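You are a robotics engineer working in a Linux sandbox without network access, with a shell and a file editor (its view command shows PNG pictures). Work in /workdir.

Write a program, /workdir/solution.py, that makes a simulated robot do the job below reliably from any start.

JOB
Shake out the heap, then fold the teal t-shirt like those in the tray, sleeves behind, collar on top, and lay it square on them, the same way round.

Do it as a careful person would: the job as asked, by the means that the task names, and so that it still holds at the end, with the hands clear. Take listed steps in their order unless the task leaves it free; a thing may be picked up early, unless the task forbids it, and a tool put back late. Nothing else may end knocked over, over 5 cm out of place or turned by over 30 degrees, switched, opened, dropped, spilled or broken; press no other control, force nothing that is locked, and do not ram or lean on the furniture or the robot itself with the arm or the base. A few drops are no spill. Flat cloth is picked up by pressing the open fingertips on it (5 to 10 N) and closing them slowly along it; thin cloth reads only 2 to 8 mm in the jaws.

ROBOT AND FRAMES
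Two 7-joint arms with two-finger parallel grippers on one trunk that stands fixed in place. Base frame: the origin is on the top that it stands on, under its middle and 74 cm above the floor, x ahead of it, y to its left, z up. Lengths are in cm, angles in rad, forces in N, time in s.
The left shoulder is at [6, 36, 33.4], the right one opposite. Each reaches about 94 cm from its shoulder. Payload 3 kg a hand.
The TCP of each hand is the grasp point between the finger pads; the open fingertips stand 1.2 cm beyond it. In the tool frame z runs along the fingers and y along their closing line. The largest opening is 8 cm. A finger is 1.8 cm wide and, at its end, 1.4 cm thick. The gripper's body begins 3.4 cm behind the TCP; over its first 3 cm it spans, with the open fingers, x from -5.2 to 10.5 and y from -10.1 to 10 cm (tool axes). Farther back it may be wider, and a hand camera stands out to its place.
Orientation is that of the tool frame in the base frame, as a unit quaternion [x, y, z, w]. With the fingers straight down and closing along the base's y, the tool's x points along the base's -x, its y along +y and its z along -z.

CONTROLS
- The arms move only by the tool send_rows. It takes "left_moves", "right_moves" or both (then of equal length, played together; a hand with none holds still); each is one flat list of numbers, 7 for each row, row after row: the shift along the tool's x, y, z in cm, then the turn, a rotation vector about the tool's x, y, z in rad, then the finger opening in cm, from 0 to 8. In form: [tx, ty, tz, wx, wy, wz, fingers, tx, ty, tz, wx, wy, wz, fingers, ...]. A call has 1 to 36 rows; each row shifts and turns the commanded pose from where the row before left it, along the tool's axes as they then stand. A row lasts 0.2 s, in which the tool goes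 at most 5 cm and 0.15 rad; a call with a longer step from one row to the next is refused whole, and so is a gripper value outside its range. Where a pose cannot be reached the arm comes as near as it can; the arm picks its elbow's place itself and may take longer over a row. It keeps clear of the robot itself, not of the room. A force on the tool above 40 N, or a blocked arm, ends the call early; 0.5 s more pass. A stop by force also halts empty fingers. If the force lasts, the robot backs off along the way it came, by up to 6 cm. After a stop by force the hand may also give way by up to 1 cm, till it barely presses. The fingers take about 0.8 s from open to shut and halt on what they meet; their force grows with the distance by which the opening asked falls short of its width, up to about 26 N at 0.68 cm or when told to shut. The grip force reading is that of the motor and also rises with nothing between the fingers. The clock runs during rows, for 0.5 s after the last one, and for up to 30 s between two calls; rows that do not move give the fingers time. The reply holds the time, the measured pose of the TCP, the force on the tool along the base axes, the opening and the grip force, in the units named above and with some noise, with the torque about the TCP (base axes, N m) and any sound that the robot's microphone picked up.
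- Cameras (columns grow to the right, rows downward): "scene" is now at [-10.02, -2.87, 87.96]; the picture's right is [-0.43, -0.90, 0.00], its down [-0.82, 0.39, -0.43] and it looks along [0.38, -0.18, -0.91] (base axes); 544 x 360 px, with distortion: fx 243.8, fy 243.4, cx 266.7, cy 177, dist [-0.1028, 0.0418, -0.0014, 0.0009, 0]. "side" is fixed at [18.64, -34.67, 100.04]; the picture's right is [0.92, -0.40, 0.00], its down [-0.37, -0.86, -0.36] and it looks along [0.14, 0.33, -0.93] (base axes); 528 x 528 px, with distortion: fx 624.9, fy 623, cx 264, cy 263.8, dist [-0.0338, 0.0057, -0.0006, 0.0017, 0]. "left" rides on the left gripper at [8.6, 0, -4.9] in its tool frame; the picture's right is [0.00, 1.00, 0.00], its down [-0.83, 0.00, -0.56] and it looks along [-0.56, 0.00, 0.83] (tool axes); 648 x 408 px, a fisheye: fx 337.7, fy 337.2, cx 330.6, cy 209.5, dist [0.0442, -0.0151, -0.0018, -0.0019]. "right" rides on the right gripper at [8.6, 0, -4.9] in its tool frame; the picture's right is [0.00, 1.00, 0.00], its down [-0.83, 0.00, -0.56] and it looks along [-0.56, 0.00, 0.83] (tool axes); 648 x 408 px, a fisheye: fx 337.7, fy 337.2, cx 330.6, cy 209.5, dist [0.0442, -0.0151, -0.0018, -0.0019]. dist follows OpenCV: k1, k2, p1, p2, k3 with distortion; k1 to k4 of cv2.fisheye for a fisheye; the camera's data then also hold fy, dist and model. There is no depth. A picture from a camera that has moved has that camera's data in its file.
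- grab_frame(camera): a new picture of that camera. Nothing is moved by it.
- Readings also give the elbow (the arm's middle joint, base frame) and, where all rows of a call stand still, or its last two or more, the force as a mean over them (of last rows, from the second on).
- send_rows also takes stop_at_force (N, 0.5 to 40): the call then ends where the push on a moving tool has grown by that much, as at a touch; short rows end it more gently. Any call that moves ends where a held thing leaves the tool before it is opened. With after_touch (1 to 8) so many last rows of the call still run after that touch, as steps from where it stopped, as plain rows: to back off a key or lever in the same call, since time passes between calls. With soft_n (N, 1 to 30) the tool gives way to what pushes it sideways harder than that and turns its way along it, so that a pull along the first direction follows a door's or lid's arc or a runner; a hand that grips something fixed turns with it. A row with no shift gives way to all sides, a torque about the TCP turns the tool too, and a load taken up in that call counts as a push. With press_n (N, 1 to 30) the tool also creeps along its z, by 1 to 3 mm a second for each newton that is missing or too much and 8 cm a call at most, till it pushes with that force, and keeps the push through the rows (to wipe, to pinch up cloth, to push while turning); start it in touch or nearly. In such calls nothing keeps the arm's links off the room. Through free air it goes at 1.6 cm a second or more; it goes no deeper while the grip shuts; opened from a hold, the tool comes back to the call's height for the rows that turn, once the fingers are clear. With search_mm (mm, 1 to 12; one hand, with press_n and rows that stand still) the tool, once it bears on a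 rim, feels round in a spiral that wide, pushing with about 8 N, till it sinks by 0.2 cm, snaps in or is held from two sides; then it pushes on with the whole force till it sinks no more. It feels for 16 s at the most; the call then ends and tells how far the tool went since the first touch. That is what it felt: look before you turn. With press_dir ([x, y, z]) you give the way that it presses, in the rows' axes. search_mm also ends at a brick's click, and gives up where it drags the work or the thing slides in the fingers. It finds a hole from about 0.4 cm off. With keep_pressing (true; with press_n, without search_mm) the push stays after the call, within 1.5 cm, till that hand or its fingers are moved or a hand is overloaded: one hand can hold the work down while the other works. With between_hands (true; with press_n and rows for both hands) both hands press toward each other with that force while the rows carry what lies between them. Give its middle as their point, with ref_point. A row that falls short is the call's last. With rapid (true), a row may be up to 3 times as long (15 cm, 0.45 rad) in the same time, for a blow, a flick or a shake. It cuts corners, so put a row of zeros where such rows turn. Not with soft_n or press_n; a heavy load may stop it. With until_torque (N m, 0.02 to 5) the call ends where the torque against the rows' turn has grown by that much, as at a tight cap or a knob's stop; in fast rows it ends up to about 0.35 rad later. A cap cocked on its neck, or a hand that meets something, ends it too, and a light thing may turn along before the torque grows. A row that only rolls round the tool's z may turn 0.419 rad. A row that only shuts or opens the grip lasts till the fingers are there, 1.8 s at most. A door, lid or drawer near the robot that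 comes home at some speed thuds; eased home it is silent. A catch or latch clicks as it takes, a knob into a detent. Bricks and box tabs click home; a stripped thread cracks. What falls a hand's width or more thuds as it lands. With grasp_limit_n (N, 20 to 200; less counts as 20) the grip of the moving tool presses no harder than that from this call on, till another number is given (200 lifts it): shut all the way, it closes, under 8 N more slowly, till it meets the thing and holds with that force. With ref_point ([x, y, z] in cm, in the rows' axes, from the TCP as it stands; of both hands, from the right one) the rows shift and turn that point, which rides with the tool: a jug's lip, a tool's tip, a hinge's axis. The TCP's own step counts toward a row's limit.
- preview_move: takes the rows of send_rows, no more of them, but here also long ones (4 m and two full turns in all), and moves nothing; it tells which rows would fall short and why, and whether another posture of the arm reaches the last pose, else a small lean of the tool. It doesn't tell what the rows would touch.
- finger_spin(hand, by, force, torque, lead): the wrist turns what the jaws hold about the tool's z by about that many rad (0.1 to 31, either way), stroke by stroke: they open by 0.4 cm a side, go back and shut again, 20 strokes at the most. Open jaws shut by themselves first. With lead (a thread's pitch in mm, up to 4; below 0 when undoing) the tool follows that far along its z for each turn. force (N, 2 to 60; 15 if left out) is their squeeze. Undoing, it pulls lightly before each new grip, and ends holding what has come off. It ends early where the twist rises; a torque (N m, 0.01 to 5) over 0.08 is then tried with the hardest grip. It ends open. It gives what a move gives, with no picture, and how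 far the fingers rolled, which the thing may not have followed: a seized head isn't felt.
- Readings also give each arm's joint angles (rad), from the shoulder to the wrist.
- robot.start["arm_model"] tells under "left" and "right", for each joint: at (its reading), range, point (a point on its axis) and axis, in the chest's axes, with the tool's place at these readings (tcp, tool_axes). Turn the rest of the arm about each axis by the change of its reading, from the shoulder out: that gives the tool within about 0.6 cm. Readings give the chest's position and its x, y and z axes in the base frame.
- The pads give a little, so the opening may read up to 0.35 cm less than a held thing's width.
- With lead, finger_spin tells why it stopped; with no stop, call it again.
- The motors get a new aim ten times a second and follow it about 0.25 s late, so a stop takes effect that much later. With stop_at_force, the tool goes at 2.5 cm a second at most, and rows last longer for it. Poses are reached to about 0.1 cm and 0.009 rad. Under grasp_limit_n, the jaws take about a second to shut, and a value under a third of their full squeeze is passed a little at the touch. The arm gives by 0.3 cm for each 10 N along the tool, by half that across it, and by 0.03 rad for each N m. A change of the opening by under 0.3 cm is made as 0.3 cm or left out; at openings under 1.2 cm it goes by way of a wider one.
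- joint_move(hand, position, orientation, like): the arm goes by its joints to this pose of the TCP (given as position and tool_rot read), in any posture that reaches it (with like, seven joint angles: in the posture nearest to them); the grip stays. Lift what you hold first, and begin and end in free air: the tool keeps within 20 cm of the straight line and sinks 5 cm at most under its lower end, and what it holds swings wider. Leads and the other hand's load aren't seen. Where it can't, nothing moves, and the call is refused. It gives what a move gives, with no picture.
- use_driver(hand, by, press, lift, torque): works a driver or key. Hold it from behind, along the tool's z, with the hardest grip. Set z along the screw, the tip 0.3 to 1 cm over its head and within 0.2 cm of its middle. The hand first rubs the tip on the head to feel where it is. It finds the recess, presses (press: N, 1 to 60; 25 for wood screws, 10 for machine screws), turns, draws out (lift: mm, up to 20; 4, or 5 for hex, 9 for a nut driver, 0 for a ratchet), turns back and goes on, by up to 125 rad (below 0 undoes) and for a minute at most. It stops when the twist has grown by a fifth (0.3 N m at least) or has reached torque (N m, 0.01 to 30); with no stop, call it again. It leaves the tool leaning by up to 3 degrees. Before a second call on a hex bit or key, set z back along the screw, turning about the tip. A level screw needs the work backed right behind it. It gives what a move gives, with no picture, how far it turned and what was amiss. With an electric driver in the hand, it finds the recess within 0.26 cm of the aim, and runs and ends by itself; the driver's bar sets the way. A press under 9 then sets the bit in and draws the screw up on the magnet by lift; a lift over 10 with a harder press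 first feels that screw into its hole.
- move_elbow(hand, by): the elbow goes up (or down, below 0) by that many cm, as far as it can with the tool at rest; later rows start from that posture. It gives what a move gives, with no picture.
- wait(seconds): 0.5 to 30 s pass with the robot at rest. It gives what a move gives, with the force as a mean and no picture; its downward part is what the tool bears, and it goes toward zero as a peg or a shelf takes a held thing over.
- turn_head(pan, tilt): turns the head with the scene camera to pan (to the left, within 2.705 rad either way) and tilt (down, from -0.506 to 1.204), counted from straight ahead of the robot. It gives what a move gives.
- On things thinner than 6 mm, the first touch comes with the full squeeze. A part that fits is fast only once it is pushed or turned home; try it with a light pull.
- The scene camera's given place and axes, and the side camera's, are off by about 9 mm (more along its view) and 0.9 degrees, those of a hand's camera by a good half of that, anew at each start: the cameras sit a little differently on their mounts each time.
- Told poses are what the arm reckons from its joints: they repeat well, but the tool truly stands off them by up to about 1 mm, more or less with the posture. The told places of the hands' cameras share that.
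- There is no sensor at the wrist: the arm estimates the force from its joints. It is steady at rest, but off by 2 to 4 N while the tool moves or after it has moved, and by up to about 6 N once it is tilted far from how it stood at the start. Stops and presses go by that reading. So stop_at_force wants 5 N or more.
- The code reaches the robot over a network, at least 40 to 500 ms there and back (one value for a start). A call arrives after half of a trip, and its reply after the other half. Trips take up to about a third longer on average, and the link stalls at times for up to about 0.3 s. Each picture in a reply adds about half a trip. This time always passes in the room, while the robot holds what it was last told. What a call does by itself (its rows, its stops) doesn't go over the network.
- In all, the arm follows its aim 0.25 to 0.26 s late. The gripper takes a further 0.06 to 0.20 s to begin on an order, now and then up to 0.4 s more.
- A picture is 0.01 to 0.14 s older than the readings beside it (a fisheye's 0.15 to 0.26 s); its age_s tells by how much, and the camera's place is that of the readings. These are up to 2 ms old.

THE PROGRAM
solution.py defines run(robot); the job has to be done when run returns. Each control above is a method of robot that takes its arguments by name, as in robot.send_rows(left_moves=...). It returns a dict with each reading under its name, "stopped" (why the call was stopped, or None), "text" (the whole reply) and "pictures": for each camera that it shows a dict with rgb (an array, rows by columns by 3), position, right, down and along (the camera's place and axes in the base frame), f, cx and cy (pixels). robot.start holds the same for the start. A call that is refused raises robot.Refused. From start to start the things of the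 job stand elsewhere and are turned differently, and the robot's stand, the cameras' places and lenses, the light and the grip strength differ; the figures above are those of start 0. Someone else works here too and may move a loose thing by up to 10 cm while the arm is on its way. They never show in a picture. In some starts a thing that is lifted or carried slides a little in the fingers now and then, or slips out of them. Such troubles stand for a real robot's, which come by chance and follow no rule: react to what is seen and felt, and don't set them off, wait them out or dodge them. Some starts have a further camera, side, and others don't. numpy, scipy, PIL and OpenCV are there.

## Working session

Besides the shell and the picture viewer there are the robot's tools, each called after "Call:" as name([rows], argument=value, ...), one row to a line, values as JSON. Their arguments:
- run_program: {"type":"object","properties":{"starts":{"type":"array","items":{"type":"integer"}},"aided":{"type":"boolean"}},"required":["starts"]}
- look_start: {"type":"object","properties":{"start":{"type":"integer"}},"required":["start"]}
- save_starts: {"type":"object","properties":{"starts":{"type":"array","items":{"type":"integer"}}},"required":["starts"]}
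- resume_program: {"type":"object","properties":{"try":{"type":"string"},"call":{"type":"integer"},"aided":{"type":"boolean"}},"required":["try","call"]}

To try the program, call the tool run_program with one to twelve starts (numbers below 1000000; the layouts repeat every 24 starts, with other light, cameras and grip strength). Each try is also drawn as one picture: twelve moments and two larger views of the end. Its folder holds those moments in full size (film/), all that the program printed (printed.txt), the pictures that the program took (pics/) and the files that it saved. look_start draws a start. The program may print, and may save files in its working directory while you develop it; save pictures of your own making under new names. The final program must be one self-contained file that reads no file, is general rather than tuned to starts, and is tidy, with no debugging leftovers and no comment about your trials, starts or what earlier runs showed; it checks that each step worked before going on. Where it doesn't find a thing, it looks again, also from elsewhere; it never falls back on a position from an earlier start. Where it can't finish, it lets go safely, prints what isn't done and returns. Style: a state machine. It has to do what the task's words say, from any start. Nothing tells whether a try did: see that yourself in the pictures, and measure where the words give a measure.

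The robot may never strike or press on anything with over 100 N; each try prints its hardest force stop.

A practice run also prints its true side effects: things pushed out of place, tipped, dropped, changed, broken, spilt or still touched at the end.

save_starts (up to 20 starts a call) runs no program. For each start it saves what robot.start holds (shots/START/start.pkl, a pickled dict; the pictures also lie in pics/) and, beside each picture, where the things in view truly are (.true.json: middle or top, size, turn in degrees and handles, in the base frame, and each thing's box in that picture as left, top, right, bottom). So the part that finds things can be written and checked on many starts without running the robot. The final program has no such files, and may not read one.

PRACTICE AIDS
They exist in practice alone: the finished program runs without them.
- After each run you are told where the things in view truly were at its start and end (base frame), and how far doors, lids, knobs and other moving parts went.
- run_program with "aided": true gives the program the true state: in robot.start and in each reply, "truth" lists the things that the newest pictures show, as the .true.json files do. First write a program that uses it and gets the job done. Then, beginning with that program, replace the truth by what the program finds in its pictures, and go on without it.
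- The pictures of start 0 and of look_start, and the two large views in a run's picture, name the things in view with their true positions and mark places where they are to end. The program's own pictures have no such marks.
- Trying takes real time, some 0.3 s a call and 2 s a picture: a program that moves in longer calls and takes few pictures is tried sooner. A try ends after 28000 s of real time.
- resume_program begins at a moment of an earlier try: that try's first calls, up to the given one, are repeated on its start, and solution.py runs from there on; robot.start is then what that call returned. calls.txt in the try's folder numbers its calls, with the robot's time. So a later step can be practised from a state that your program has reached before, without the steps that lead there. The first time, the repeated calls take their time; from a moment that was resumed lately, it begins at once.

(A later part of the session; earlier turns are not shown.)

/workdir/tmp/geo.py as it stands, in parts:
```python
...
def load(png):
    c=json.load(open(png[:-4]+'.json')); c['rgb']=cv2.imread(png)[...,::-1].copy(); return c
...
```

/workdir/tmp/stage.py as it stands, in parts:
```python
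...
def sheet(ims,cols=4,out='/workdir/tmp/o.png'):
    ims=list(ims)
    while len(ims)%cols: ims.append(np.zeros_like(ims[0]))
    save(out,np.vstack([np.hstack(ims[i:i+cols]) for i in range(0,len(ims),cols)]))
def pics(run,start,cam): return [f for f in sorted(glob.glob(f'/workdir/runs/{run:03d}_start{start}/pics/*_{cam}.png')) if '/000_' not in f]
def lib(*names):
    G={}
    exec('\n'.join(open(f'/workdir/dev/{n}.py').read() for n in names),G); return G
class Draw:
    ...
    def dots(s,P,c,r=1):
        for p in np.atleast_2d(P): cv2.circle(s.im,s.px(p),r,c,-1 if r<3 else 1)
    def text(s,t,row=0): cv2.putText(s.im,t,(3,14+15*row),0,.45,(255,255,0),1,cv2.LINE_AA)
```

View /workdir/start0/pics/000_scene.png

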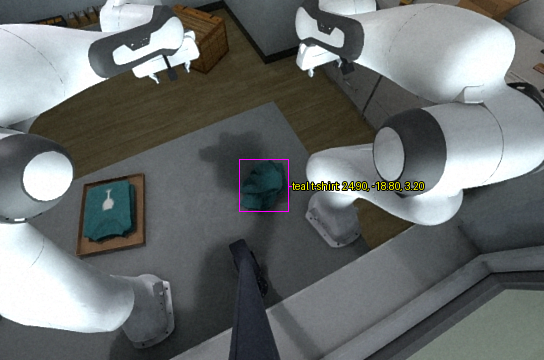

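```bash
cd /workdir && ls runs | tr '\n' ' '; echo; for s in 0 1 2 3; do echo == $s; cat runs/009_start$s/log.txt | cut -c1-420; done; cat shots/0/pics/*scene*.true.json | head -80
```

```text
003_start0 004_start0 005_start0 005_start17 005_start4 006_start0 006_start17 006_start4 007_start17 008_start0 009_start0 009_start1 009_start10 009_start11 009_start2 009_start3 009_start4 009_start5 009_start6 009_start7 009_start8 009_start9 010_start3 011_start3 012_start0 013_start3 014_start3 015_start3 016_start3 017_start3 018_start3 019_start3 020_start3 
== 0
variant 0 over [35.01, 5.0, 45.14, 0.0, -0.4, -0.0] 0.0
[{'name': 'teal t-shirt', 'centre': [24.9, -18.8, 3.2], 'corners': [[34.2, -25.2, 0.4], [21.8, -6.4, 0.8], [15.7, -13.0, 0.2], [30.5, -29.6, 0.3]], 'top_z': 11.1, 'own_corners': [[32.8, -19.4, 0.1], [25.5, -19.2, 0.1], [21.3, -8.3, 0.1], [29.2, -27.2, 0.1]], 'lies_open': 0.21, 'neck': [16.9, -15.4, 0.5]}, {'name': 'folded teal t-shirt', 'centre': [40.9, 39.8, 3.5], 'size': [18.9, 22.9, 2.1], 'yaw': 77.0, 'tilt': 0, '
  TRUTH  {'centre': [24.9, -18.8, 3.2], 'top_z': 11.1, 'own_corners': [[32.8, -19.4, 0.1], [25.5, -19.2, 0.1], [21.3, -8.3, 0.1], [29.2, -27.2, 0.1]], 'neck': [16.9, -15.4, 0.5], 'lies_open': 0.21}
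  TRUTH heap {'centre': [24.9, -18.8, 3.2], 'top_z': 11.1, 'own_corners': [[32.8, -19.4, 0.1], [25.5, -19.2, 0.1], [21.3, -8.3, 0.1], [29.2, -27.2, 0.1]], 'neck': [16.9, -15.4, 0.5], 'lies_open': 0.21}
[pinched] t=15.5 real=64 L [21.76, -9.39, 1.51, -1.23, 0.0, -0.0] gap=0.63 F=[-0.7, -0.1, 8.2] el=[17.69, 16.89, 57.2] R [44.03, -48.0, 27.97, 0.6, -0.0, -0.0] gap=7.99 F=[1.1, -0.1, -0.4] el=[1.5, -36.22, 65.69]
  TRUTH hang {'centre': [42.4, -22.2, 30.5], 'top_z': 56.3, 'own_corners': [[46.3, -15.7, 8.9], [38.8, -28.6, 25.4], [43.1, -19.0, 55.1], [43.5, -26.5, 10.6]], 'neck': [51.8, -22.1, 34.2], 'lies_open': 0.1}
[tail] t=31.0 real=254 L [42.8, 17.98, 8.05, -1.57, 0.0, 0.0] gap=0.56 F=[-0.1, -1.2, -0.9] el=[18.6, 31.28, 63.21] R [42.22, -16.38, 24.23, 1.2, -0.14, -0.37] gap=7.99 F=[2.9, -0.8, -1.6] el=[9.39, -32.1, 65.6]
  TRUTH tail {'centre': [42.9, -5.3, 1.7], 'top_z': 8.4, 'own_corners': [[44.1, -11.0, 0.2], [32.1, -4.3, 0.8], [42.9, 19.1, 7.2], [44.0, -26.3, 0.6]], 'neck': [51.1, -2.5, 0.2], 'lies_open': 0.39}
  TRUTH  {'centre': [42.9, -5.3, 1.7], 'top_z': 8.4, 'own_corners': [[44.1, -11.0, 0.2], [32.1, -4.3, 0.8], [42.9, 19.1, 7.2], [44.0, -26.3, 0.6]], 'neck': [51.1, -2.5, 0.2], 'lies_open': 0.39}
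[pinched] t=37.6 real=335 L [42.79, 17.95, 8.05, -1.57, -0.0, 0.0] gap=0.56 F=[0.0, -1.0, -0.7] el=[18.6, 31.28, 63.21] R [44.11, -10.46, 2.12, 1.61, 0.0, 0.0] gap=0.66 F=[2.6, 2.2, 7.5] el=[25.61, -28.01, 58.3]
half 14.53
[spread] t=45.2 real=412 L [43.99, 8.54, 46.02, -1.57, 0.0, 0.0] gap=0.56 F=[-0.6, -0.6, -0.4] el=[3.51, 34.49, 65.9] R [44.1, -18.38, 46.0, 1.57, -0.0, -0.01] gap=0.56 F=[2.9, -0.9, -1.7] el=[-1.0, -34.39, 65.3]
  TRUTH spread {'centre': [44.1, -12.8, 38.2], 'top_z': 46.3, 'own_corners': [[48.6, -22.2, 27.6], [43.2, -12.4, 20.9], [44.0, 9.7, 45.1], [48.3, -24.6, 33.7]], 'neck': [47.0, -12.9, 37.7], 'lies_open': 0.2}
  TRUTH  {'centre': [50.3, -13.1, 1.6], 'top_z': 5.8, 'own_corners': [[43.5, -22.1, 0.2], [33.2, -13.3, 1.1], [56.5, 10.2, 1.0], [47.3, -26.9, 0.1]], 'neck': [52.2, -11.4, 0.2], 'lies_open': 0.38}
  TRUTH lay1 {'centre': [50.3, -13.1, 1.6], 'top_z': 5.8, 'own_corners': [[43.5, -22.1, 0.2], [33.2, -13.3, 1.1], [56.5, 10.2, 1.0], [47.3, -26.9, 0.1]], 'neck': [52.2, -11.4, 0.2], 'lies_open': 0.38}
SHORT None ['left hand out of reach, approached as far as the arm can: row 13 (row 13: the arm would meet the other arm; short by 1.9 cm and 0.035 rad)']
[pinched] t=67.6 real=520 L [33.38, -11.15, 13.91, -0.62, -0.02, -0.03] gap=0.0 F=[0.5, 0.0, 0.5] el=[19.3, 24.3, 60.91] R [43.56, -23.91, 11.59, 2.3, -0.03, 0.03] gap=0.0 F=[2.7, -1.7, 0.6] el=[19.1, -55.19, 56.41]
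[hem] t=74.5 real=528 L [49.92, 9.26, 52.18, -1.58, 0.01, -0.0] gap=0.0 F=[-0.6, -0.5, 0.0] el=[8.71, 32.81, 65.8] R [50.12, -19.32, 51.9, 1.57, -0.01, -0.0] gap=0.0 F=[3.5, 0.0, -0.7] el=[12.91, -47.58, 63.21]
  TRUTH hem {'centre': [50.3, -13.1, 1.6], 'top_z': 5.8, 'own_corners': [[43.5, -22.1, 0.2], [33.2, -13.3, 1.1], [56.5, 10.2, 1.0], [47.3, -26.9, 0.1]], 'neck': [52.2, -11.4, 0.2], 'lies_open': 0.38}
[laid] t=80.0 real=535 L [22.96, 9.17, 3.03, -1.57, -0.0, 0.1] gap=0.0 F=[-0.1, -0.2, 1.1] el=[17.1, 25.3, 62.2] R [23.21, -19.29, 2.94, 1.57, -0.39, -0.25] gap=0.0 F=[2.4, -2.2, -1.6] el=[24.31, -37.91, 60.4]
  TRUTH  {'centre': [50.3, -13.1, 1.6], 'top_z': 5.8, 'own_corners': [[43.5, -22.1, 0.2], [33.2, -13.3, 1.1], [56.5, 10.2, 1.0], [47.3, -26.9, 0.1]], 'neck': [52.2, -11.4, 0.2], 'lies_open': 0.38}
  TRUTH lay2 {'centre': [50.3, -13.1, 1.6], 'top_z': 5.8, 'own_corners': [[43.5, -22.1, 0.2], [33.2, -13.3, 1.1], [56.5, 10.2, 1.0], [47.3, -26.9, 0.1]], 'neck': [52.2, -11.4, 0.2], 'lies_open': 0.38}
[pinched] t=95.3 real=580 L [45.07, -0.59, 1.37, -1.14, 0.01, -0.01] gap=0.0 F=[1.8, 1.0, 6.4] el=[26.59, 23.0, 55.2] R [55.74, -23.97, 1.78, 2.0, -0.0, 0.0] gap=0.4 F=[0.8, 0.2, 7.0] el=[29.69, -55.2, 45.09]
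[shoulders] t=102.1 real=641 L [44.15, 7.83, 52.1, -1.57, -0.0, 0.0] gap=0.0 F=[0.2, -0.6, -0.5] el=[4.5, 33.68, 65.9] R [43.9, -17.88, 51.91, 1.57, 0.0, 0.0] gap=0.4 F=[2.4, -1.5, -1.2] el=[14.1, -52.9, 60.2]
  TRUTH shoulders {'centre': [44.5, -15.1, 37.8], 'top_z': 52.3, 'own_corners': [[42.4, -19.1, 35.4], [37.6, -14.9, 23.2], [50.7, -12.8, 17.3], [47.0, -19.4, 42.9]], 'neck': [47.8, -20.1, 40.5], 'lies_open': 0.11}
[laid] t=107.6 real=691 L [57.89, 8.1, 2.9, -1.57, -0.0, 0.01] gap=0.0 F=[-1.0, 0.8, -0.4] el=[31.09, 29.49, 53.32] R [57.97, -18.12, 2.99, 1.57, 0.0, -0.0] gap=0.4 F=[1.2, -1.5, 0.1] el=[32.41, -46.6, 49.39]
  TRUTH  {'centre': [46.4, -14.8, 2.1], 'top_z': 8.6, 'own_corners': [[42.7, -19.7, 0.2], [31.9, -21.2, 0.2], [30.1, -14.2, 0.7], [50.8, -19.8, 0.1]], 'neck': [54.5, -13.7, 0.1], 'lies_open': 0.28}
  TRUTH lay3 {'centre': [46.4, -14.8, 2.1], 'top_z': 8.6, 'own_corners': [[42.7, -19.7, 0.2], [31.9, -21.2, 0.2], [30.1, -14.2, 0.7], [50.8, -19.8, 0.1]], 'neck': [54.5, -13.7, 0.1], 'lies_open': 0.28}
[end] t=114.8 real=721 L [34.99, 5.05, 45.15, -0.0, -0.4, 0.0] gap=7.99 F=[-0.2, 0.2, 0.4] el=[3.9, 32.09, 65.81] R [43.96, -48.01, 27.94, 0.6, -0.0, 0.01] gap=7.99 F=[2.0, -0.1, -1.1] el=[-2.19, -54.51, 59.11]
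== 1
variant 1 over [35.01, 5.0, 45.14, 0.0, -0.4, -0.0] 0.0
[{'name': 'teal t-shirt', 'centre': [21.2, -19.4, 3.2], 'corners': [[31.4, -24.4, 0.4], [16.3, -7.7, 0.8], [11.2, -15.1, 0.2], [28.4, -29.3, 0.3]], 'top_z': 11.1, 'own_corners': [[29.1, -18.9, 0.1], [21.9, -19.8, 0.1], [16.2, -9.6, 0.1], [26.8, -27.1, 0.1]], 'lies_open': 0.21, 'neck': [12.8, -17.2, 0.5]}, {'name': 'folded teal t-shirt', 'centre': [44.3, 39.1, 3.5], 'size': [18.9, 22.9, 2.1], 'yaw': 104.0, 'tilt': 0, 
  TRUTH  {'centre': [21.2, -19.4, 3.2], 'top_z': 11.1, 'own_corners': [[29.1, -18.9, 0.1], [21.9, -19.8, 0.1], [16.2, -9.6, 0.1], [26.8, -27.1, 0.1]], 'neck': [12.8, -17.2, 0.5], 'lies_open': 0.21}
  TRUTH heap {'centre': [21.2, -19.4, 3.2], 'top_z': 11.1, 'own_corners': [[29.1, -18.9, 0.1], [21.9, -19.8, 0.1], [16.2, -9.6, 0.1], [26.8, -27.1, 0.1]], 'neck': [12.8, -17.2, 0.5], 'lies_open': 0.21}
[pinched] t=13.2 real=58 L [16.69, -10.44, 1.65, -1.11, 0.0, -0.01] gap=0.39 F=[-1.7, -0.4, 6.1] el=[15.71, 15.98, 57.39] R [43.99, -48.05, 27.96, 0.6, 0.0, 0.0] gap=8.01 F=[-1.2, -0.2, 1.1] el=[1.6, -35.69, 65.8]
  TRUTH hang {'centre': [42.6, -22.8, 31.3], 'top_z': 56.5, 'own_corners': [[45.6, -21.3, 9.0], [36.8, -23.2, 24.7], [43.0, -19.6, 55.1], [42.1, -24.7, 11.6]], 'neck': [51.5, -21.8, 35.2], 'lies_open': 0.09}
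[tail] t=26.9 real=246 L [43.0, 18.05, 8.15, -1.57, 0.0, 0.0] gap=0.36 F=[-0.2, -0.7, 0.3] el=[18.49, 31.2, 63.21] R [41.99, -16.45, 24.09, 1.21, -0.15, -0.37] gap=8.01 F=[-0.3, -1.4, -0.5] el=[9.39, -31.88, 65.6]
  TRUTH tail {'centre': [42.5, -5.6, 2.3], 'top_z': 8.5, 'own_corners': [[45.2, -15.7, 0.1], [35.9, -5.4, 0.4], [43.0, 18.7, 7.3], [42.9, -25.3, 0.2]], 'neck': [50.3, -1.7, 0.2], 'lies_open': 0.32}
  TRUTH  {'centre': [42.5, -5.6, 2.3], 'top_z': 8.5, 'own_corners': [[45.2, -15.7, 0.1], [35.9, -5.4, 0.4], [43.0, 18.7, 7.3], [42.9, -25.3, 0.2]], 'neck': [50.3, -1.7, 0.2], 'lies_open': 0.32}
[pinched] t=32.2 real=311 L [43.0, 18.04, 8.15, -1.57, 0.0, 0.0] gap=0.36 F=[-0.4, -1.0, 0.2] el=[18.49, 31.2, 63.21] R [43.05, -24.81, 1.57, 1.57, 0.0, 0.0] gap=0.23 F=[-2.4, -0.6, 8.6] el=[24.8, -32.59, 59.89]
half 21.68
[spread] t=38.2 real=374 L [44.02, 15.85, 45.95, -1.57, -0.0, -0.0] gap=0.36 F=[-1.7, -1.5, -1.4] el=[0.5, 36.2, 65.6] R [43.97, -25.65, 45.96, 1.57, 0.0, 0.0] gap=0.21 F=[0.3, 0.4, -1.3] el=[-3.2, -34.91, 64.71]
  TRUTH spread {'centre': [43.9, -3.2, 31.5], 'top_z': 46.3, 'own_corners': [[43.9, -16.1, 9.8], [42.1, 14.3, 14.0], [44.0, 16.5, 45.1], [44.0, -26.3, 44.7]], 'neck': [51.0, -3.8, 33.9], 'lies_open': 0.25}
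  TRUTH  {'centre': [44.1, -3.2, 0.8], 'top_z': 3.6, 'own_corners': [[29.8, -16.2, 0.2], [28.0, 13.6, 0.2], [57.0, 16.3, 1.3], [56.4, -26.5, 0.3]], 'neck': [56.7, -0.9, 0.2], 'lies_open': 0.75}
  TRUTH lay1 {'centre': [44.1, -3.2, 0.8], 'top_z': 3.6, 'own_corners': [[29.8, -16.2, 0.2], [28.0, 13.6, 0.2], [57.0, 16.3, 1.3], [56.4, -26.5, 0.3]], 'neck': [56.7, -0.9, 0.2], 'lies_open': 0.75}
[pinched] t=57.5 real=481 L [28.05, 13.52, 1.52, -1.51, -0.0, 0.09] gap=0.36 F=[-2.4, 0.4, 9.0] el=[21.11, 27.3, 61.0] R [29.75, -16.23, 1.69, 1.63, 0.01, -0.14] gap=0.44 F=[0.0, -0.6, 7.3] el=[22.29, -30.18, 61.09]
[hem] t=64.2 real=538 L [49.94, 9.29, 52.01, -1.57, 0.0, 0.0] gap=0.36 F=[-2.3, -0.4, -0.6] el=[8.71, 32.89, 65.81] R [49.95, -19.45, 51.97, 1.57, -0.0, -0.0] gap=0.44 F=[-0.6, -0.1, 0.3] el=[4.99, -34.6, 66.0]
  TRUTH hem {'centre': [50.3, -7.6, 34.1], 'top_z': 52.7, 'own_corners': [[50.0, -19.0, 50.4], [49.9, 8.2, 50.8], [49.5, 10.7, 19.5], [47.6, -21.0, 23.8]], 'neck': [50.7, -11.5, 15.5], 'lies_open': 0.14}
[laid] t=68.8 real=573 L [22.87, 9.24, 3.03, -1.57, -0.0, 0.1] gap=0.36 F=[-0.1, -1.3, -0.4] el=[16.98, 25.3, 62.3] R [23.11, -19.21, 2.95, 1.57, -0.4, -0.24] gap=0.44 F=[2.4, 0.9, -0.1] el=[18.49, -29.2, 62.78]
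  TRUTH  {'centre': [38.6, -7.9, 0.5], 'top_z': 3.1, 'own_corners': [[22.3, -20.4, 0.7], [21.5, 9.4, 0.1], [50.9, 11.8, 0.9], [45.2, -21.3, 0.1]], 'neck': [57.5, -11.8, 0.2], 'lies_open': 0.84}
  TRUTH lay2 {'centre': [38.6, -7.9, 0.5], 'top_z': 3.1, 'own_corners': [[22.3, -20.4, 0.7], [21.5, 9.4, 0.1], [50.9, 11.8, 0.9], [45.2, -21.3, 0.1]], 'neck': [57.5, -11.8, 0.2], 'lies_open': 0.84}
[pinched] t=82.5 real=624 L [57.7, 1.39, 1.46, -1.75, 0.0, 0.0] gap=0.26 F=[-1.6, -1.2, 7.1] el=[31.01, 24.69, 51.0] R [53.43, -24.26, 1.44, 1.39, -0.0, -0.0] gap=0.0 F=[-0.3, -1.1, 7.2] el=[28.5, -34.01, 57.0]
[shoulders] t=88.7 real=668 L [44.04, 8.09, 51.97, -1.57, 0.0, -0.0] gap=0.23 F=[-0.8, -0.4, -1.5] el=[4.01, 33.78, 65.92] R [44.04, -18.08, 52.06, 1.57, -0.0, 0.0] gap=0.0 F=[1.4, 0.9, 0.2] el=[-0.73, -33.5, 65.3]
  TRUTH shoulders {'centre': [44.4, 6.3, 27.5], 'top_z': 51.8, 'own_corners': [[43.2, 5.8, 3.6], [47.4, 10.9, 12.6], [41.0, 10.5, 39.2], [49.7, 7.7, 15.1]], 'neck': [47.4, 10.3, 41.5], 'lies_open': 0.09}
[laid] t=93.4 real=706 L [57.84, 7.98, 3.0, -1.57, -0.0, -0.0] gap=0.23 F=[-1.2, -0.4, -0.8] el=[31.0, 29.59, 53.39] R [58.02, -17.99, 3.02, 1.57, -0.0, -0.0] gap=0.0 F=[-1.7, -0.6, -0.5] el=[30.5, -35.0, 54.99]
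  TRUTH  {'centre': [39.1, 5.5, 2.3], 'top_z': 6.7, 'own_corners': [[41.6, 5.4, 0.2], [37.0, 8.0, 1.0], [47.6, 13.9, 1.3], [39.3, 3.7, 1.4]], 'neck': [49.3, 9.0, 0.2], 'lies_open': 0.23}
  TRUTH lay3 {'centre': [39.1, 5.5, 2.3], 'top_z': 6.7, 'own_corners': [[41.6, 5.4, 0.2], [37.0, 8.0, 1.0], [47.6, 13.9, 1.3], [39.3, 3.7, 1.4]], 'neck': [49.3, 9.0, 0.2], 'lies_open': 0.23}
[end] t=99.6 real=732 L [34.99, 4.98, 45.2, -0.0, -0.4, 0.0] gap=8.01 F=[0.6, -1.0, 0.2] el=[4.02, 32.1, 65.81] R [44.07, -48.08, 28.04, 0.6, -0.01, 0.0] gap=8.01 F=[1.2, 0.2, -0.8] el=[3.19, -31.42, 65.59]
== 2
variant 0 over [35.01, 5.0, 45.14, 0.0, -0.4, -0.0] 0.0
[{'name': 'teal t-shirt', 'centre': [33.4, -32.6, 3.2], 'corners': [[40.6, -41.3, 0.4], [33.7, -19.9, 0.8], [26.0, -24.6, 0.2], [35.9, -44.6, 0.3]], 'top_z': 11.1, 'own_corners': [[40.8, -35.4, 0.1], [33.8, -33.2, 0.1], [32.8, -21.6, 0.1], [35.3, -41.9, 0.1]], 'lies_open': 0.21, 'neck': [26.6, -27.2, 0.5]}, {'name': 'folded teal t-shirt', 'centre': [47.0, 35.5, 3.5], 'size': [18.9, 22.9, 2.1], 'yaw': 85.0, 'tilt': 0,
  TRUTH  {'centre': [33.4, -32.6, 3.2], 'top_z': 11.1, 'own_corners': [[40.8, -35.4, 0.1], [33.8, -33.2, 0.1], [32.8, -21.6, 0.1], [35.3, -41.9, 0.1]], 'neck': [26.6, -27.2, 0.5], 'lies_open': 0.21}
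  TRUTH heap {'centre': [33.4, -32.6, 3.2], 'top_z': 11.1, 'own_corners': [[40.8, -35.4, 0.1], [33.8, -33.2, 0.1], [32.8, -21.6, 0.1], [35.3, -41.9, 0.1]], 'neck': [26.6, -27.2, 0.5], 'lies_open': 0.21}
[pinched] t=13.5 real=57 L [33.16, -22.58, 1.57, -1.51, 0.0, -0.0] gap=0.34 F=[-0.9, 1.2, 8.2] el=[21.39, 12.3, 49.8] R [44.0, -47.99, 28.06, 0.6, 0.0, -0.0] gap=7.99 F=[0.4, 0.1, -2.4] el=[1.39, -36.08, 65.7]
  TRUTH hang {'centre': [43.0, -21.6, 30.5], 'top_z': 56.2, 'own_corners': [[36.7, -22.7, 8.8], [39.1, -25.1, 24.2], [43.0, -19.5, 55.1], [47.0, -21.9, 11.3]], 'neck': [37.7, -26.1, 34.7], 'lies_open': 0.11}
[tail] t=26.7 real=219 L [42.89, 17.95, 7.98, -1.57, 0.0, 0.0] gap=0.32 F=[-0.9, -0.2, -0.9] el=[18.3, 30.6, 63.2] R [42.23, -16.35, 24.24, 1.2, -0.15, -0.37] gap=7.99 F=[-1.5, -1.5, -1.3] el=[9.6, -31.99, 65.59]
  TRUTH tail {'centre': [43.4, -5.6, 1.8], 'top_z': 8.2, 'own_corners': [[36.5, -24.8, 0.2], [38.6, -12.3, 3.0], [42.9, 18.5, 7.2], [46.3, -18.8, 0.1]], 'neck': [36.9, -3.1, 0.9], 'lies_open': 0.36}
  TRUTH  {'centre': [43.4, -5.6, 1.8], 'top_z': 8.2, 'own_corners': [[36.5, -24.8, 0.2], [38.6, -12.3, 3.0], [42.9, 18.5, 7.2], [46.3, -18.8, 0.1]], 'neck': [36.9, -3.1, 0.9], 'lies_open': 0.36}
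[pinched] t=31.6 real=278 L [42.92, 17.92, 8.01, -1.57, 0.0, 0.0] gap=0.32 F=[-1.3, 0.0, -2.7] el=[18.3, 30.6, 63.2] R [36.59, -24.26, 1.43, 1.43, -0.0, 0.01] gap=0.4 F=[0.6, -0.7, 8.5] el=[22.9, -30.6, 60.9]
half 21.58
[spread] t=37.1 real=337 L [44.08, 15.69, 46.01, -1.57, -0.0, -0.0] gap=0.32 F=[-1.1, 0.2, 0.7] el=[1.11, 37.09, 65.69] R [43.93, -25.57, 46.16, 1.57, 0.0, -0.0] gap=0.4 F=[-1.9, 0.0, -2.0] el=[-2.99, -35.9, 64.81]
  TRUTH spread {'centre': [44.4, -4.1, 32.3], 'top_z': 46.4, 'own_corners': [[44.0, -26.2, 44.8], [49.5, -9.6, 25.8], [44.0, 16.3, 45.2], [46.8, -15.4, 12.5]], 'neck': [48.7, 8.1, 23.7], 'lies_open': 0.24}
SHORT stopped in row 7 (left hand): the arm was blocked (upper arm on something outside); the commanded pose is now the measured one []
  TRUTH  {'centre': [27.3, -8.8, 1.5], 'top_z': 4.5, 'own_corners': [[28.2, -34.5, 0.5], [32.6, -16.0, 1.2], [24.1, 15.8, 0.9], [28.1, -19.4, 0.1]], 'neck': [30.2, 3.0, 0.2], 'lies_open': 0.31}
  TRUTH lay1 {'centre': [27.3, -8.8, 1.5], 'top_z': 4.5, 'own_corners': [[28.2, -34.5, 0.5], [32.6, -16.0, 1.2], [24.1, 15.8, 0.9], [28.1, -19.4, 0.1]], 'neck': [30.2, 3.0, 0.2], 'lies_open': 0.31}
SHORT None ['right hand out of reach, approached as far as the arm can: row 14 (row 14: joint 4 at its end (1 is at the shoulder); short by 1.6 cm and 0.07 rad)']
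[pinched] t=52.6 real=403 L [32.7, -13.42, 13.84, -1.58, -0.06, 0.0] gap=0.0 F=[-1.0, -0.1, 0.9] el=[19.89, 22.9, 59.89] R [31.43, -36.11, 13.23, 1.2, 0.16, 0.63] gap=0.0 F=[3.3, 1.8, 0.3] el=[10.9, -10.19, 52.91]
SHORT None ['left hand out of reach, approached as far as the arm can: row 1 (row 1: the arm would meet the other arm; short by 1.0 cm and 0.0 rad)', 'right hand out of reach, approached as far as the arm can: row 1 (row 1: the arm would meet the other arm; short by 1.1 cm and 0.0 rad)']
[hem] t=60.6 real=414 L [50.02, 9.25, 51.94, -1.57, -0.01, -0.0] gap=0.0 F=[0.2, 0.0, 0.7] el=[32.11, 46.0, 50.29] R [50.02, -19.62, 52.04, 1.57, -0.0, 0.01] gap=0.0 F=[-0.4, 1.8, -1.4] el=[10.71, -8.51, 50.4]
  TRUTH hem {'centre': [27.3, -8.8, 1.5], 'top_z': 4.5, 'own_corners': [[28.2, -34.5, 0.5], [32.6, -16.0, 1.2], [24.1, 15.8, 0.9], [28.1, -19.4, 0.1]], 'neck': [30.2, 3.0, 0.2], 'lies_open': 0.31}
[laid] t=66.8 real=430 L [23.19, 9.41, 2.91, -1.57, 0.0, 0.1] gap=0.0 F=[0.1, 0.7, 0.7] el=[34.3, 52.2, 35.49] R [22.99, -19.29, 2.99, 1.57, -0.4, -0.25] gap=0.0 F=[0.5, 0.7, -2.9] el=[21.89, -33.99, 61.9]
  TRUTH  {'centre': [27.1, -9.0, 1.3], 'top_z': 3.8, 'own_corners': [[25.8, -35.1, 0.2], [33.5, -15.6, 1.3], [24.7, 15.8, 0.7], [29.3, -19.2, 0.1]], 'neck': [30.2, 3.0, 0.2], 'lies_open': 0.34}
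  TRUTH lay2 {'centre': [27.1, -9.0, 1.3], 'top_z': 3.8, 'own_corners': [[25.8, -35.1, 0.2], [33.5, -15.6, 1.3], [24.7, 15.8, 0.7], [29.3, -19.2, 0.1]], 'neck': [30.2, 3.0, 0.2], 'lies_open': 0.34}
SHORT stopped in row 8 (right hand): the force on the tool passed its limit at 40 N (the readings are from after the stop); the commanded pose is now the measured one []
[pinched] t=80.5 real=476 L [17.12, 1.09, 1.4, -0.02, -0.0, 0.0] gap=0.59 F=[-0.6, -0.4, -0.7] el=[21.21, 22.39, 58.9] R [42.81, 0.67, 1.22, 3.13, -0.0, 0.0] gap=1.01 F=[-1.1, -3.2, 1.7] el=[30.71, -28.79, 53.49]
SHORT None ['left hand out of reach, approached as far as the arm can: row 4 (row 4: the arm would meet the other arm; short by 2.8 cm and 0.087 rad)']
[shoulders] t=86.4 real=484 L [24.61, 3.05, 21.27, -0.45, -0.0, 0.0] gap=0.0 F=[-2.2, 0.7, 0.5] el=[-3.31, 32.78, 64.48] R [43.21, -5.52, 23.47, 2.6, 0.0, -0.0] gap=0.0 F=[-0.5, 0.1, -2.2] el=[8.99, -29.71, 65.31]
  TRUTH shoulders {'centre': [27.1, -9.0, 1.3], 'top_z': 3.8, 'own_corners': [[25.8, -35.1, 0.2], [33.5, -15.6, 1.3], [24.7, 15.8, 0.7], [29.3, -19.2, 0.1]], 'neck': [30.2, 3.0, 0.2], 'lies_open': 0.34}
SHORT None ['left hand out of reach, approached as far as the arm can: row 1 (row 1: the arm would meet the other arm; short by 1.4 cm and 0.07 rad)']
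[laid] t=88.0 real=488 L [24.54, 3.27, 22.34, -0.5, -0.0, 0.0] gap=0.0 F=[-1.4, 1.1, 0.4] el=[-4.09, 33.52, 64.28] R [41.06, -6.9, 25.58, 2.49, 0.0, -0.01] gap=0.0 F=[-0.6, -0.7, 0.1] el=[5.99, -31.5, 65.81]
SHORT None ['left hand out of reach, approached as far as the arm can: row 1 (row 1: the arm would meet the other arm; short by 2.8 cm and 0.0 rad)']
  TRUTH  {'centre': [27.1, -9.0, 1.3], 'top_z': 3.8, 'own_corners': [[25.8, -35.1, 0.2], [33.5, -15.6, 1.3], [24.7, 15.8, 0.7], [29.3, -19.2, 0.1]], 'neck': [30.2, 3.0, 0.2], 'lies_open': 0.34}
  TRUTH lay3 {'centre': [27.1, -9.0, 1.3], 'top_z': 3.8, 'own_corners': [[25.8, -35.1, 0.2], [33.5, -15.6, 1.3], [24.7, 15.8, 0.7], [29.3, -19.2, 0.1]], 'neck': [30.2, 3.0, 0.2], 'lies_open': 0.34}
[end] t=93.7 real=498 L [35.11, 5.05, 45.1, -0.0, -0.4, 0.0] gap=7.99 F=[-2.2, 1.3, -1.1] el=[4.3, 32.3, 65.81] R [43.98, -48.02, 27.99, 0.6, -0.0, 0.0] gap=7.99 F=[-0.4, 0.3, -1.3] el=[2.91, -31.8, 65.61]
== 3
variant 1 over [35.01, 5.0, 45.14, 0.0, -0.4, -0.0] 0.0
[{'name': 'teal t-shirt', 'centre': [23.1, -18.0, 3.2], 'corners': [[32.4, -24.4, 0.4], [20.0, -5.6, 0.8], [13.9, -12.2, 0.2], [28.7, -28.8, 0.3]], 'top_z': 11.1, 'own_corners': [[31.0, -18.6, 0.1], [23.7, -18.4, 0.1], [19.6, -7.5, 0.1], [27.4, -26.4, 0.1]], 'lies_open': 0.2, 'neck': [15.1, -14.6, 0.5]}, {'name': 'folded teal t-shirt', 'centre': [42.4, 38.6, 3.5], 'size': [18.9, 22.9, 2.1], 'yaw': 77.0, 'tilt': 0, 'f
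  TRUTH  {'centre': [23.1, -18.0, 3.2], 'top_z': 11.1, 'own_corners': [[31.0, -18.6, 0.1], [23.7, -18.4, 0.1], [19.6, -7.5, 0.1], [27.4, -26.4, 0.1]], 'neck': [15.1, -14.6, 0.5], 'lies_open': 0.2}
  TRUTH heap {'centre': [23.1, -18.0, 3.2], 'top_z': 11.1, 'own_corners': [[31.0, -18.6, 0.1], [23.7, -18.4, 0.1], [19.6, -7.5, 0.1], [27.4, -26.4, 0.1]], 'neck': [15.1, -14.6, 0.5], 'lies_open': 0.2}
[pinched] t=15.1 real=67 L [19.96, -8.71, 1.59, -1.25, -0.0, -0.01] gap=0.42 F=[-0.7, -1.2, 6.5] el=[16.79, 16.88, 57.59] R [44.0, -47.98, 28.04, 0.6, 0.0, -0.01] gap=8.01 F=[-1.6, 0.8, -0.1] el=[1.28, -36.29, 65.71]
  TRUTH hang {'centre': [42.4, -22.7, 31.8], 'top_z': 56.6, 'own_corners': [[45.3, -19.0, 9.5], [37.8, -27.5, 25.6], [42.9, -19.4, 55.1], [42.0, -23.7, 12.1]], 'neck': [51.3, -22.7, 35.8], 'lies_open': 0.1}
[tail] t=30.4 real=284 L [43.1, 18.12, 8.09, -1.57, 0.0, 0.0] gap=0.39 F=[0.1, -0.1, -1.6] el=[18.61, 31.3, 63.21] R [41.98, -16.36, 24.26, 1.21, -0.15, -0.37] gap=8.01 F=[-0.2, -1.1, 0.2] el=[9.39, -32.1, 65.7]
  TRUTH tail {'centre': [42.5, -5.3, 2.4], 'top_z': 8.8, 'own_corners': [[44.3, -14.4, 0.1], [36.7, -8.3, 0.7], [43.1, 19.0, 7.2], [41.9, -23.3, 0.5]], 'neck': [48.7, -1.6, 0.2], 'lies_open': 0.28}
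  TRUTH  {'centre': [42.5, -5.3, 2.4], 'top_z': 8.8, 'own_corners': [[44.3, -14.4, 0.1], [36.7, -8.3, 0.7], [43.1, 18.9, 7.2], [41.9, -23.3, 0.5]], 'neck': [48.7, -1.6, 0.2], 'lies_open': 0.28}
[pinched] t=36.9 real=361 L [43.1, 18.07, 8.09, -1.57, 0.0, 0.0] gap=0.39 F=[-0.3, 0.3, -1.0] el=[18.61, 31.3, 63.21] R [42.06, -22.86, 1.66, 1.54, 0.0, 0.0] gap=0.7 F=[-2.4, 0.6, 9.0] el=[24.3, -31.3, 60.1]
half 20.72
[spread] t=43.7 real=438 L [44.0, 14.77, 46.02, -1.57, -0.0, 0.0] gap=0.39 F=[0.1, 0.0, -1.6] el=[0.9, 35.9, 65.68] R [43.95, -24.73, 46.07, 1.57, 0.01, 0.0] gap=0.34 F=[-1.6, -0.6, 0.3] el=[-2.98, -35.5, 64.81]
  TRUTH spread {'centre': [43.6, -6.1, 34.8], 'top_z': 46.7, 'own_corners': [[43.3, -23.4, 18.6], [42.0, 6.6, 15.1], [44.0, 15.6, 45.1], [44.7, -25.6, 44.3]], 'neck': [50.0, -4.6, 33.9], 'lies_open': 0.22}
  TRUTH  {'centre': [46.1, -5.7, 0.9], 'top_z': 3.5, 'own_corners': [[28.5, -22.5, 0.3], [26.0, 7.6, 0.2], [57.2, 15.4, 0.9], [56.7, -25.6, 0.1]], 'neck': [55.3, -2.5, 0.2], 'lies_open': 0.67}
  TRUTH lay1 {'centre': [46.1, -5.7, 0.9], 'top_z': 3.5, 'own_corners': [[28.5, -22.5, 0.3], [26.0, 7.6, 0.2], [57.2, 15.4, 0.9], [56.7, -25.6, 0.1]], 'neck': [55.3, -2.5, 0.2], 'lies_open': 0.67}
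[pinched] t=63.9 real=550 L [25.99, 7.69, 1.41, -1.49, 0.0, 0.0] gap=0.18 F=[-1.0, 0.9, 8.0] el=[19.21, 23.09, 60.4] R [28.59, -22.71, 1.62, 1.66, 0.03, -0.25] gap=0.23 F=[-1.5, 0.8, 10.2] el=[15.49, -22.69, 61.69]
[hem] t=71.0 real=596 L [49.95, 9.22, 52.08, -1.57, -0.0, 0.0] gap=0.18 F=[0.9, -0.4, -2.0] el=[8.7, 32.7, 65.79] R [49.91, -19.25, 51.99, 1.57, 0.0, 0.0] gap=0.23 F=[-0.6, 0.5, -0.6] el=[11.38, -46.4, 63.88]
  TRUTH hem {'centre': [50.3, -5.3, 28.6], 'top_z': 51.9, 'own_corners': [[49.9, -19.1, 51.3], [49.9, 8.5, 51.1], [48.4, 11.9, 15.7], [48.0, -18.5, 16.8]], 'neck': [51.0, -6.5, 9.5], 'lies_open': 0.17}
[laid] t=76.9 real=634 L [23.08, 9.28, 2.92, -1.58, 0.0, 0.1] gap=0.18 F=[0.6, 1.1, -0.7] el=[17.5, 25.49, 62.11] R [23.03, -19.58, 3.13, 1.57, -0.4, -0.25] gap=0.23 F=[-0.1, -1.0, 0.1] el=[10.09, -21.01, 62.09]
  TRUTH  {'centre': [44.5, -5.9, 0.4], 'top_z': 2.7, 'own_corners': [[22.0, -20.9, 1.1], [22.5, 9.5, 1.2], [56.8, 17.0, 0.9], [51.0, -23.2, 0.1]], 'neck': [63.9, -6.8, 0.1], 'lies_open': 0.93}
  TRUTH lay2 {'centre': [44.5, -5.9, 0.4], 'top_z': 2.7, 'own_corners': [[22.0, -20.9, 1.1], [22.5, 9.5, 1.2], [56.8, 17.0, 0.9], [51.0, -23.2, 0.1]], 'neck': [63.9, -6.8, 0.1], 'lies_open': 0.93}
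[pinched] t=92.4 real=687 L [62.31, 6.15, 1.44, -1.6, -0.0, 0.0] gap=0.23 F=[-2.1, -0.9, 7.9] el=[32.59, 26.89, 50.1] R [61.59, -19.72, 1.49, 1.55, -0.0, -0.0] gap=0.21 F=[0.1, 0.2, 6.2] el=[33.59, -46.38, 47.38]
[shoulders] t=99.3 real=733 L [43.83, 8.01, 51.97, -1.57, 0.0, -0.0] gap=0.23 F=[1.2, 0.4, -1.7] el=[3.6, 33.41, 65.91] R [43.87, -17.99, 51.99, 1.57, 0.0, 0.0] gap=0.18 F=[-0.5, 1.0, 0.3] el=[12.0, -51.7, 61.4]
  TRUTH shoulders {'centre': [43.5, -4.4, 33.9], 'top_z': 52.9, 'own_corners': [[39.4, -18.4, 11.4], [43.8, 11.0, 11.8], [45.8, 14.7, 41.9], [47.7, -18.0, 40.5]], 'neck': [46.9, -4.2, 51.0], 'lies_open': 0.14}
[laid] t=105.2 real=767 L [58.05, 7.99, 2.98, -1.57, 0.0, -0.0] gap=0.23 F=[0.1, -0.9, -0.6] el=[31.41, 30.31, 53.11] R [58.21, -18.0, 2.96, 1.57, 0.0, 0.0] gap=0.18 F=[-1.7, 0.0, -0.2] el=[32.51, -45.89, 49.71]
  TRUTH  {'centre': [42.0, -4.4, 0.6], 'top_z': 2.9, 'own_corners': [[19.2, -20.0, 0.3], [24.8, 10.0, 0.2], [50.4, 12.3, 0.1], [49.3, -18.9, 0.1]], 'neck': [61.6, -4.5, 0.2], 'lies_open': 0.89}
  TRUTH lay3 {'centre': [42.0, -4.4, 0.6], 'top_z': 2.9, 'own_corners': [[19.2, -20.0, 0.3], [24.8, 10.0, 0.2], [50.4, 12.3, 0.1], [49.3, -18.9, 0.1]], 'neck': [61.6, -4.5, 0.2], 'lies_open': 0.89}
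[end] t=112.9 real=790 L [35.11, 4.85, 45.21, -0.0, -0.4, 0.0] gap=8.01 F=[-0.2, -1.8, -1.4] el=[4.0, 31.7, 65.72] R [44.1, -47.98, 28.05, 0.6, 0.0, 0.0] gap=7.98 F=[-1.1, 0.1, -0.8] el=[-2.1, -54.1, 59.4]
{"time_s": 0.0, "things": [{"name": "teal t-shirt", "centre": [24.9, -18.8, 3.2], "corners": [[34.2, -25.2, 0.4], [21.8, -6.4, 0.8], [15.7, -13.0, 0.2], [30.5, -29.6, 0.3]], "top_z": 11.1, "own_corners": [[32.8, -19.4, 0.1], [25.5, -19.2, 0.1], [21.3, -8.3, 0.1], [29.2, -27.2, 0.1]], "lies_open": 0.21, "neck": [16.9, -15.4, 0.5], "box": [239, 159, 288, 211]}]}
```

```bash
cd /workdir && grep -l "left the tool" runs/*/log.txt; grep -h "left the tool" runs/*/log.txt | cut -c1-200; cat runs/009_start5/printed.txt | tail -5; cd tmp && cat > t2.py <<'E'
from stage import *
G=lib('motion','vision')
ims=[]
for s in range(12):
    f=pics(9,s,'left')[0]; c=load(f)
    v=G['TopView'](c,4.6,np.zeros(6)); d=Draw(v,(26,64,18,56),2.0)
    p=min(v.patches,key=lambda p:np.linalg.norm(p.middle-[45,38]))
    d.dots(p.outline[::2],(255,0,0),0); d.text(f'{s} a={p.area:.0f} m={p.motif_area:.1f}')
    t=[t for t in json.load(open(glob.glob(f'/workdir/shots/{s}/pics/*scene*.true.json')[0]))['things'] if 'folded' in t['name']]
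    print(s,np.round(p.middle,1),np.round(p.motif.mean(0),1),[(q['centre'],q['yaw']) for q in t])
    ims.append(d.im)
sheet(ims,4)
E
python3 t2.py
```

```text
runs/016_start3/log.txt
SHORT stopped in row 8 (right hand): the held thing left the tool; the commanded pose is now the measured one []
variant 1 0.71
0 [41.2 39.1] [43.7 38.6] []
1 [43.3 39. ] [nan nan] []
2 [44.4 35.9] [nan nan] []
3 [42.5 38.4] [45.4 37.8] []
4 [45.8 40.7] [nan nan] []
5 [41.3 39.5] [43.9 39.6] []
6 [44.4 36.1] [nan nan] []
7 [44.9 33.5] [nan nan] []
8 [43.1 39. ] [46.3 39.1] []
9 [41.4 39.2] [44.  39.6] []
10 [43.  39.9] [nan nan] []
11 [44.7 33.6] [nan nan] []/workdir/tmp/t2.py:10: RuntimeWarning: Mean of empty slice.
  print(s,np.round(p.middle,1),np.round(p.motif.mean(0),1),[(q['centre'],q['yaw']) for q in t])
numpy/_core/_methods.py:136: RuntimeWarning: invalid value encountered in divide
  ret = um.true_divide(
```

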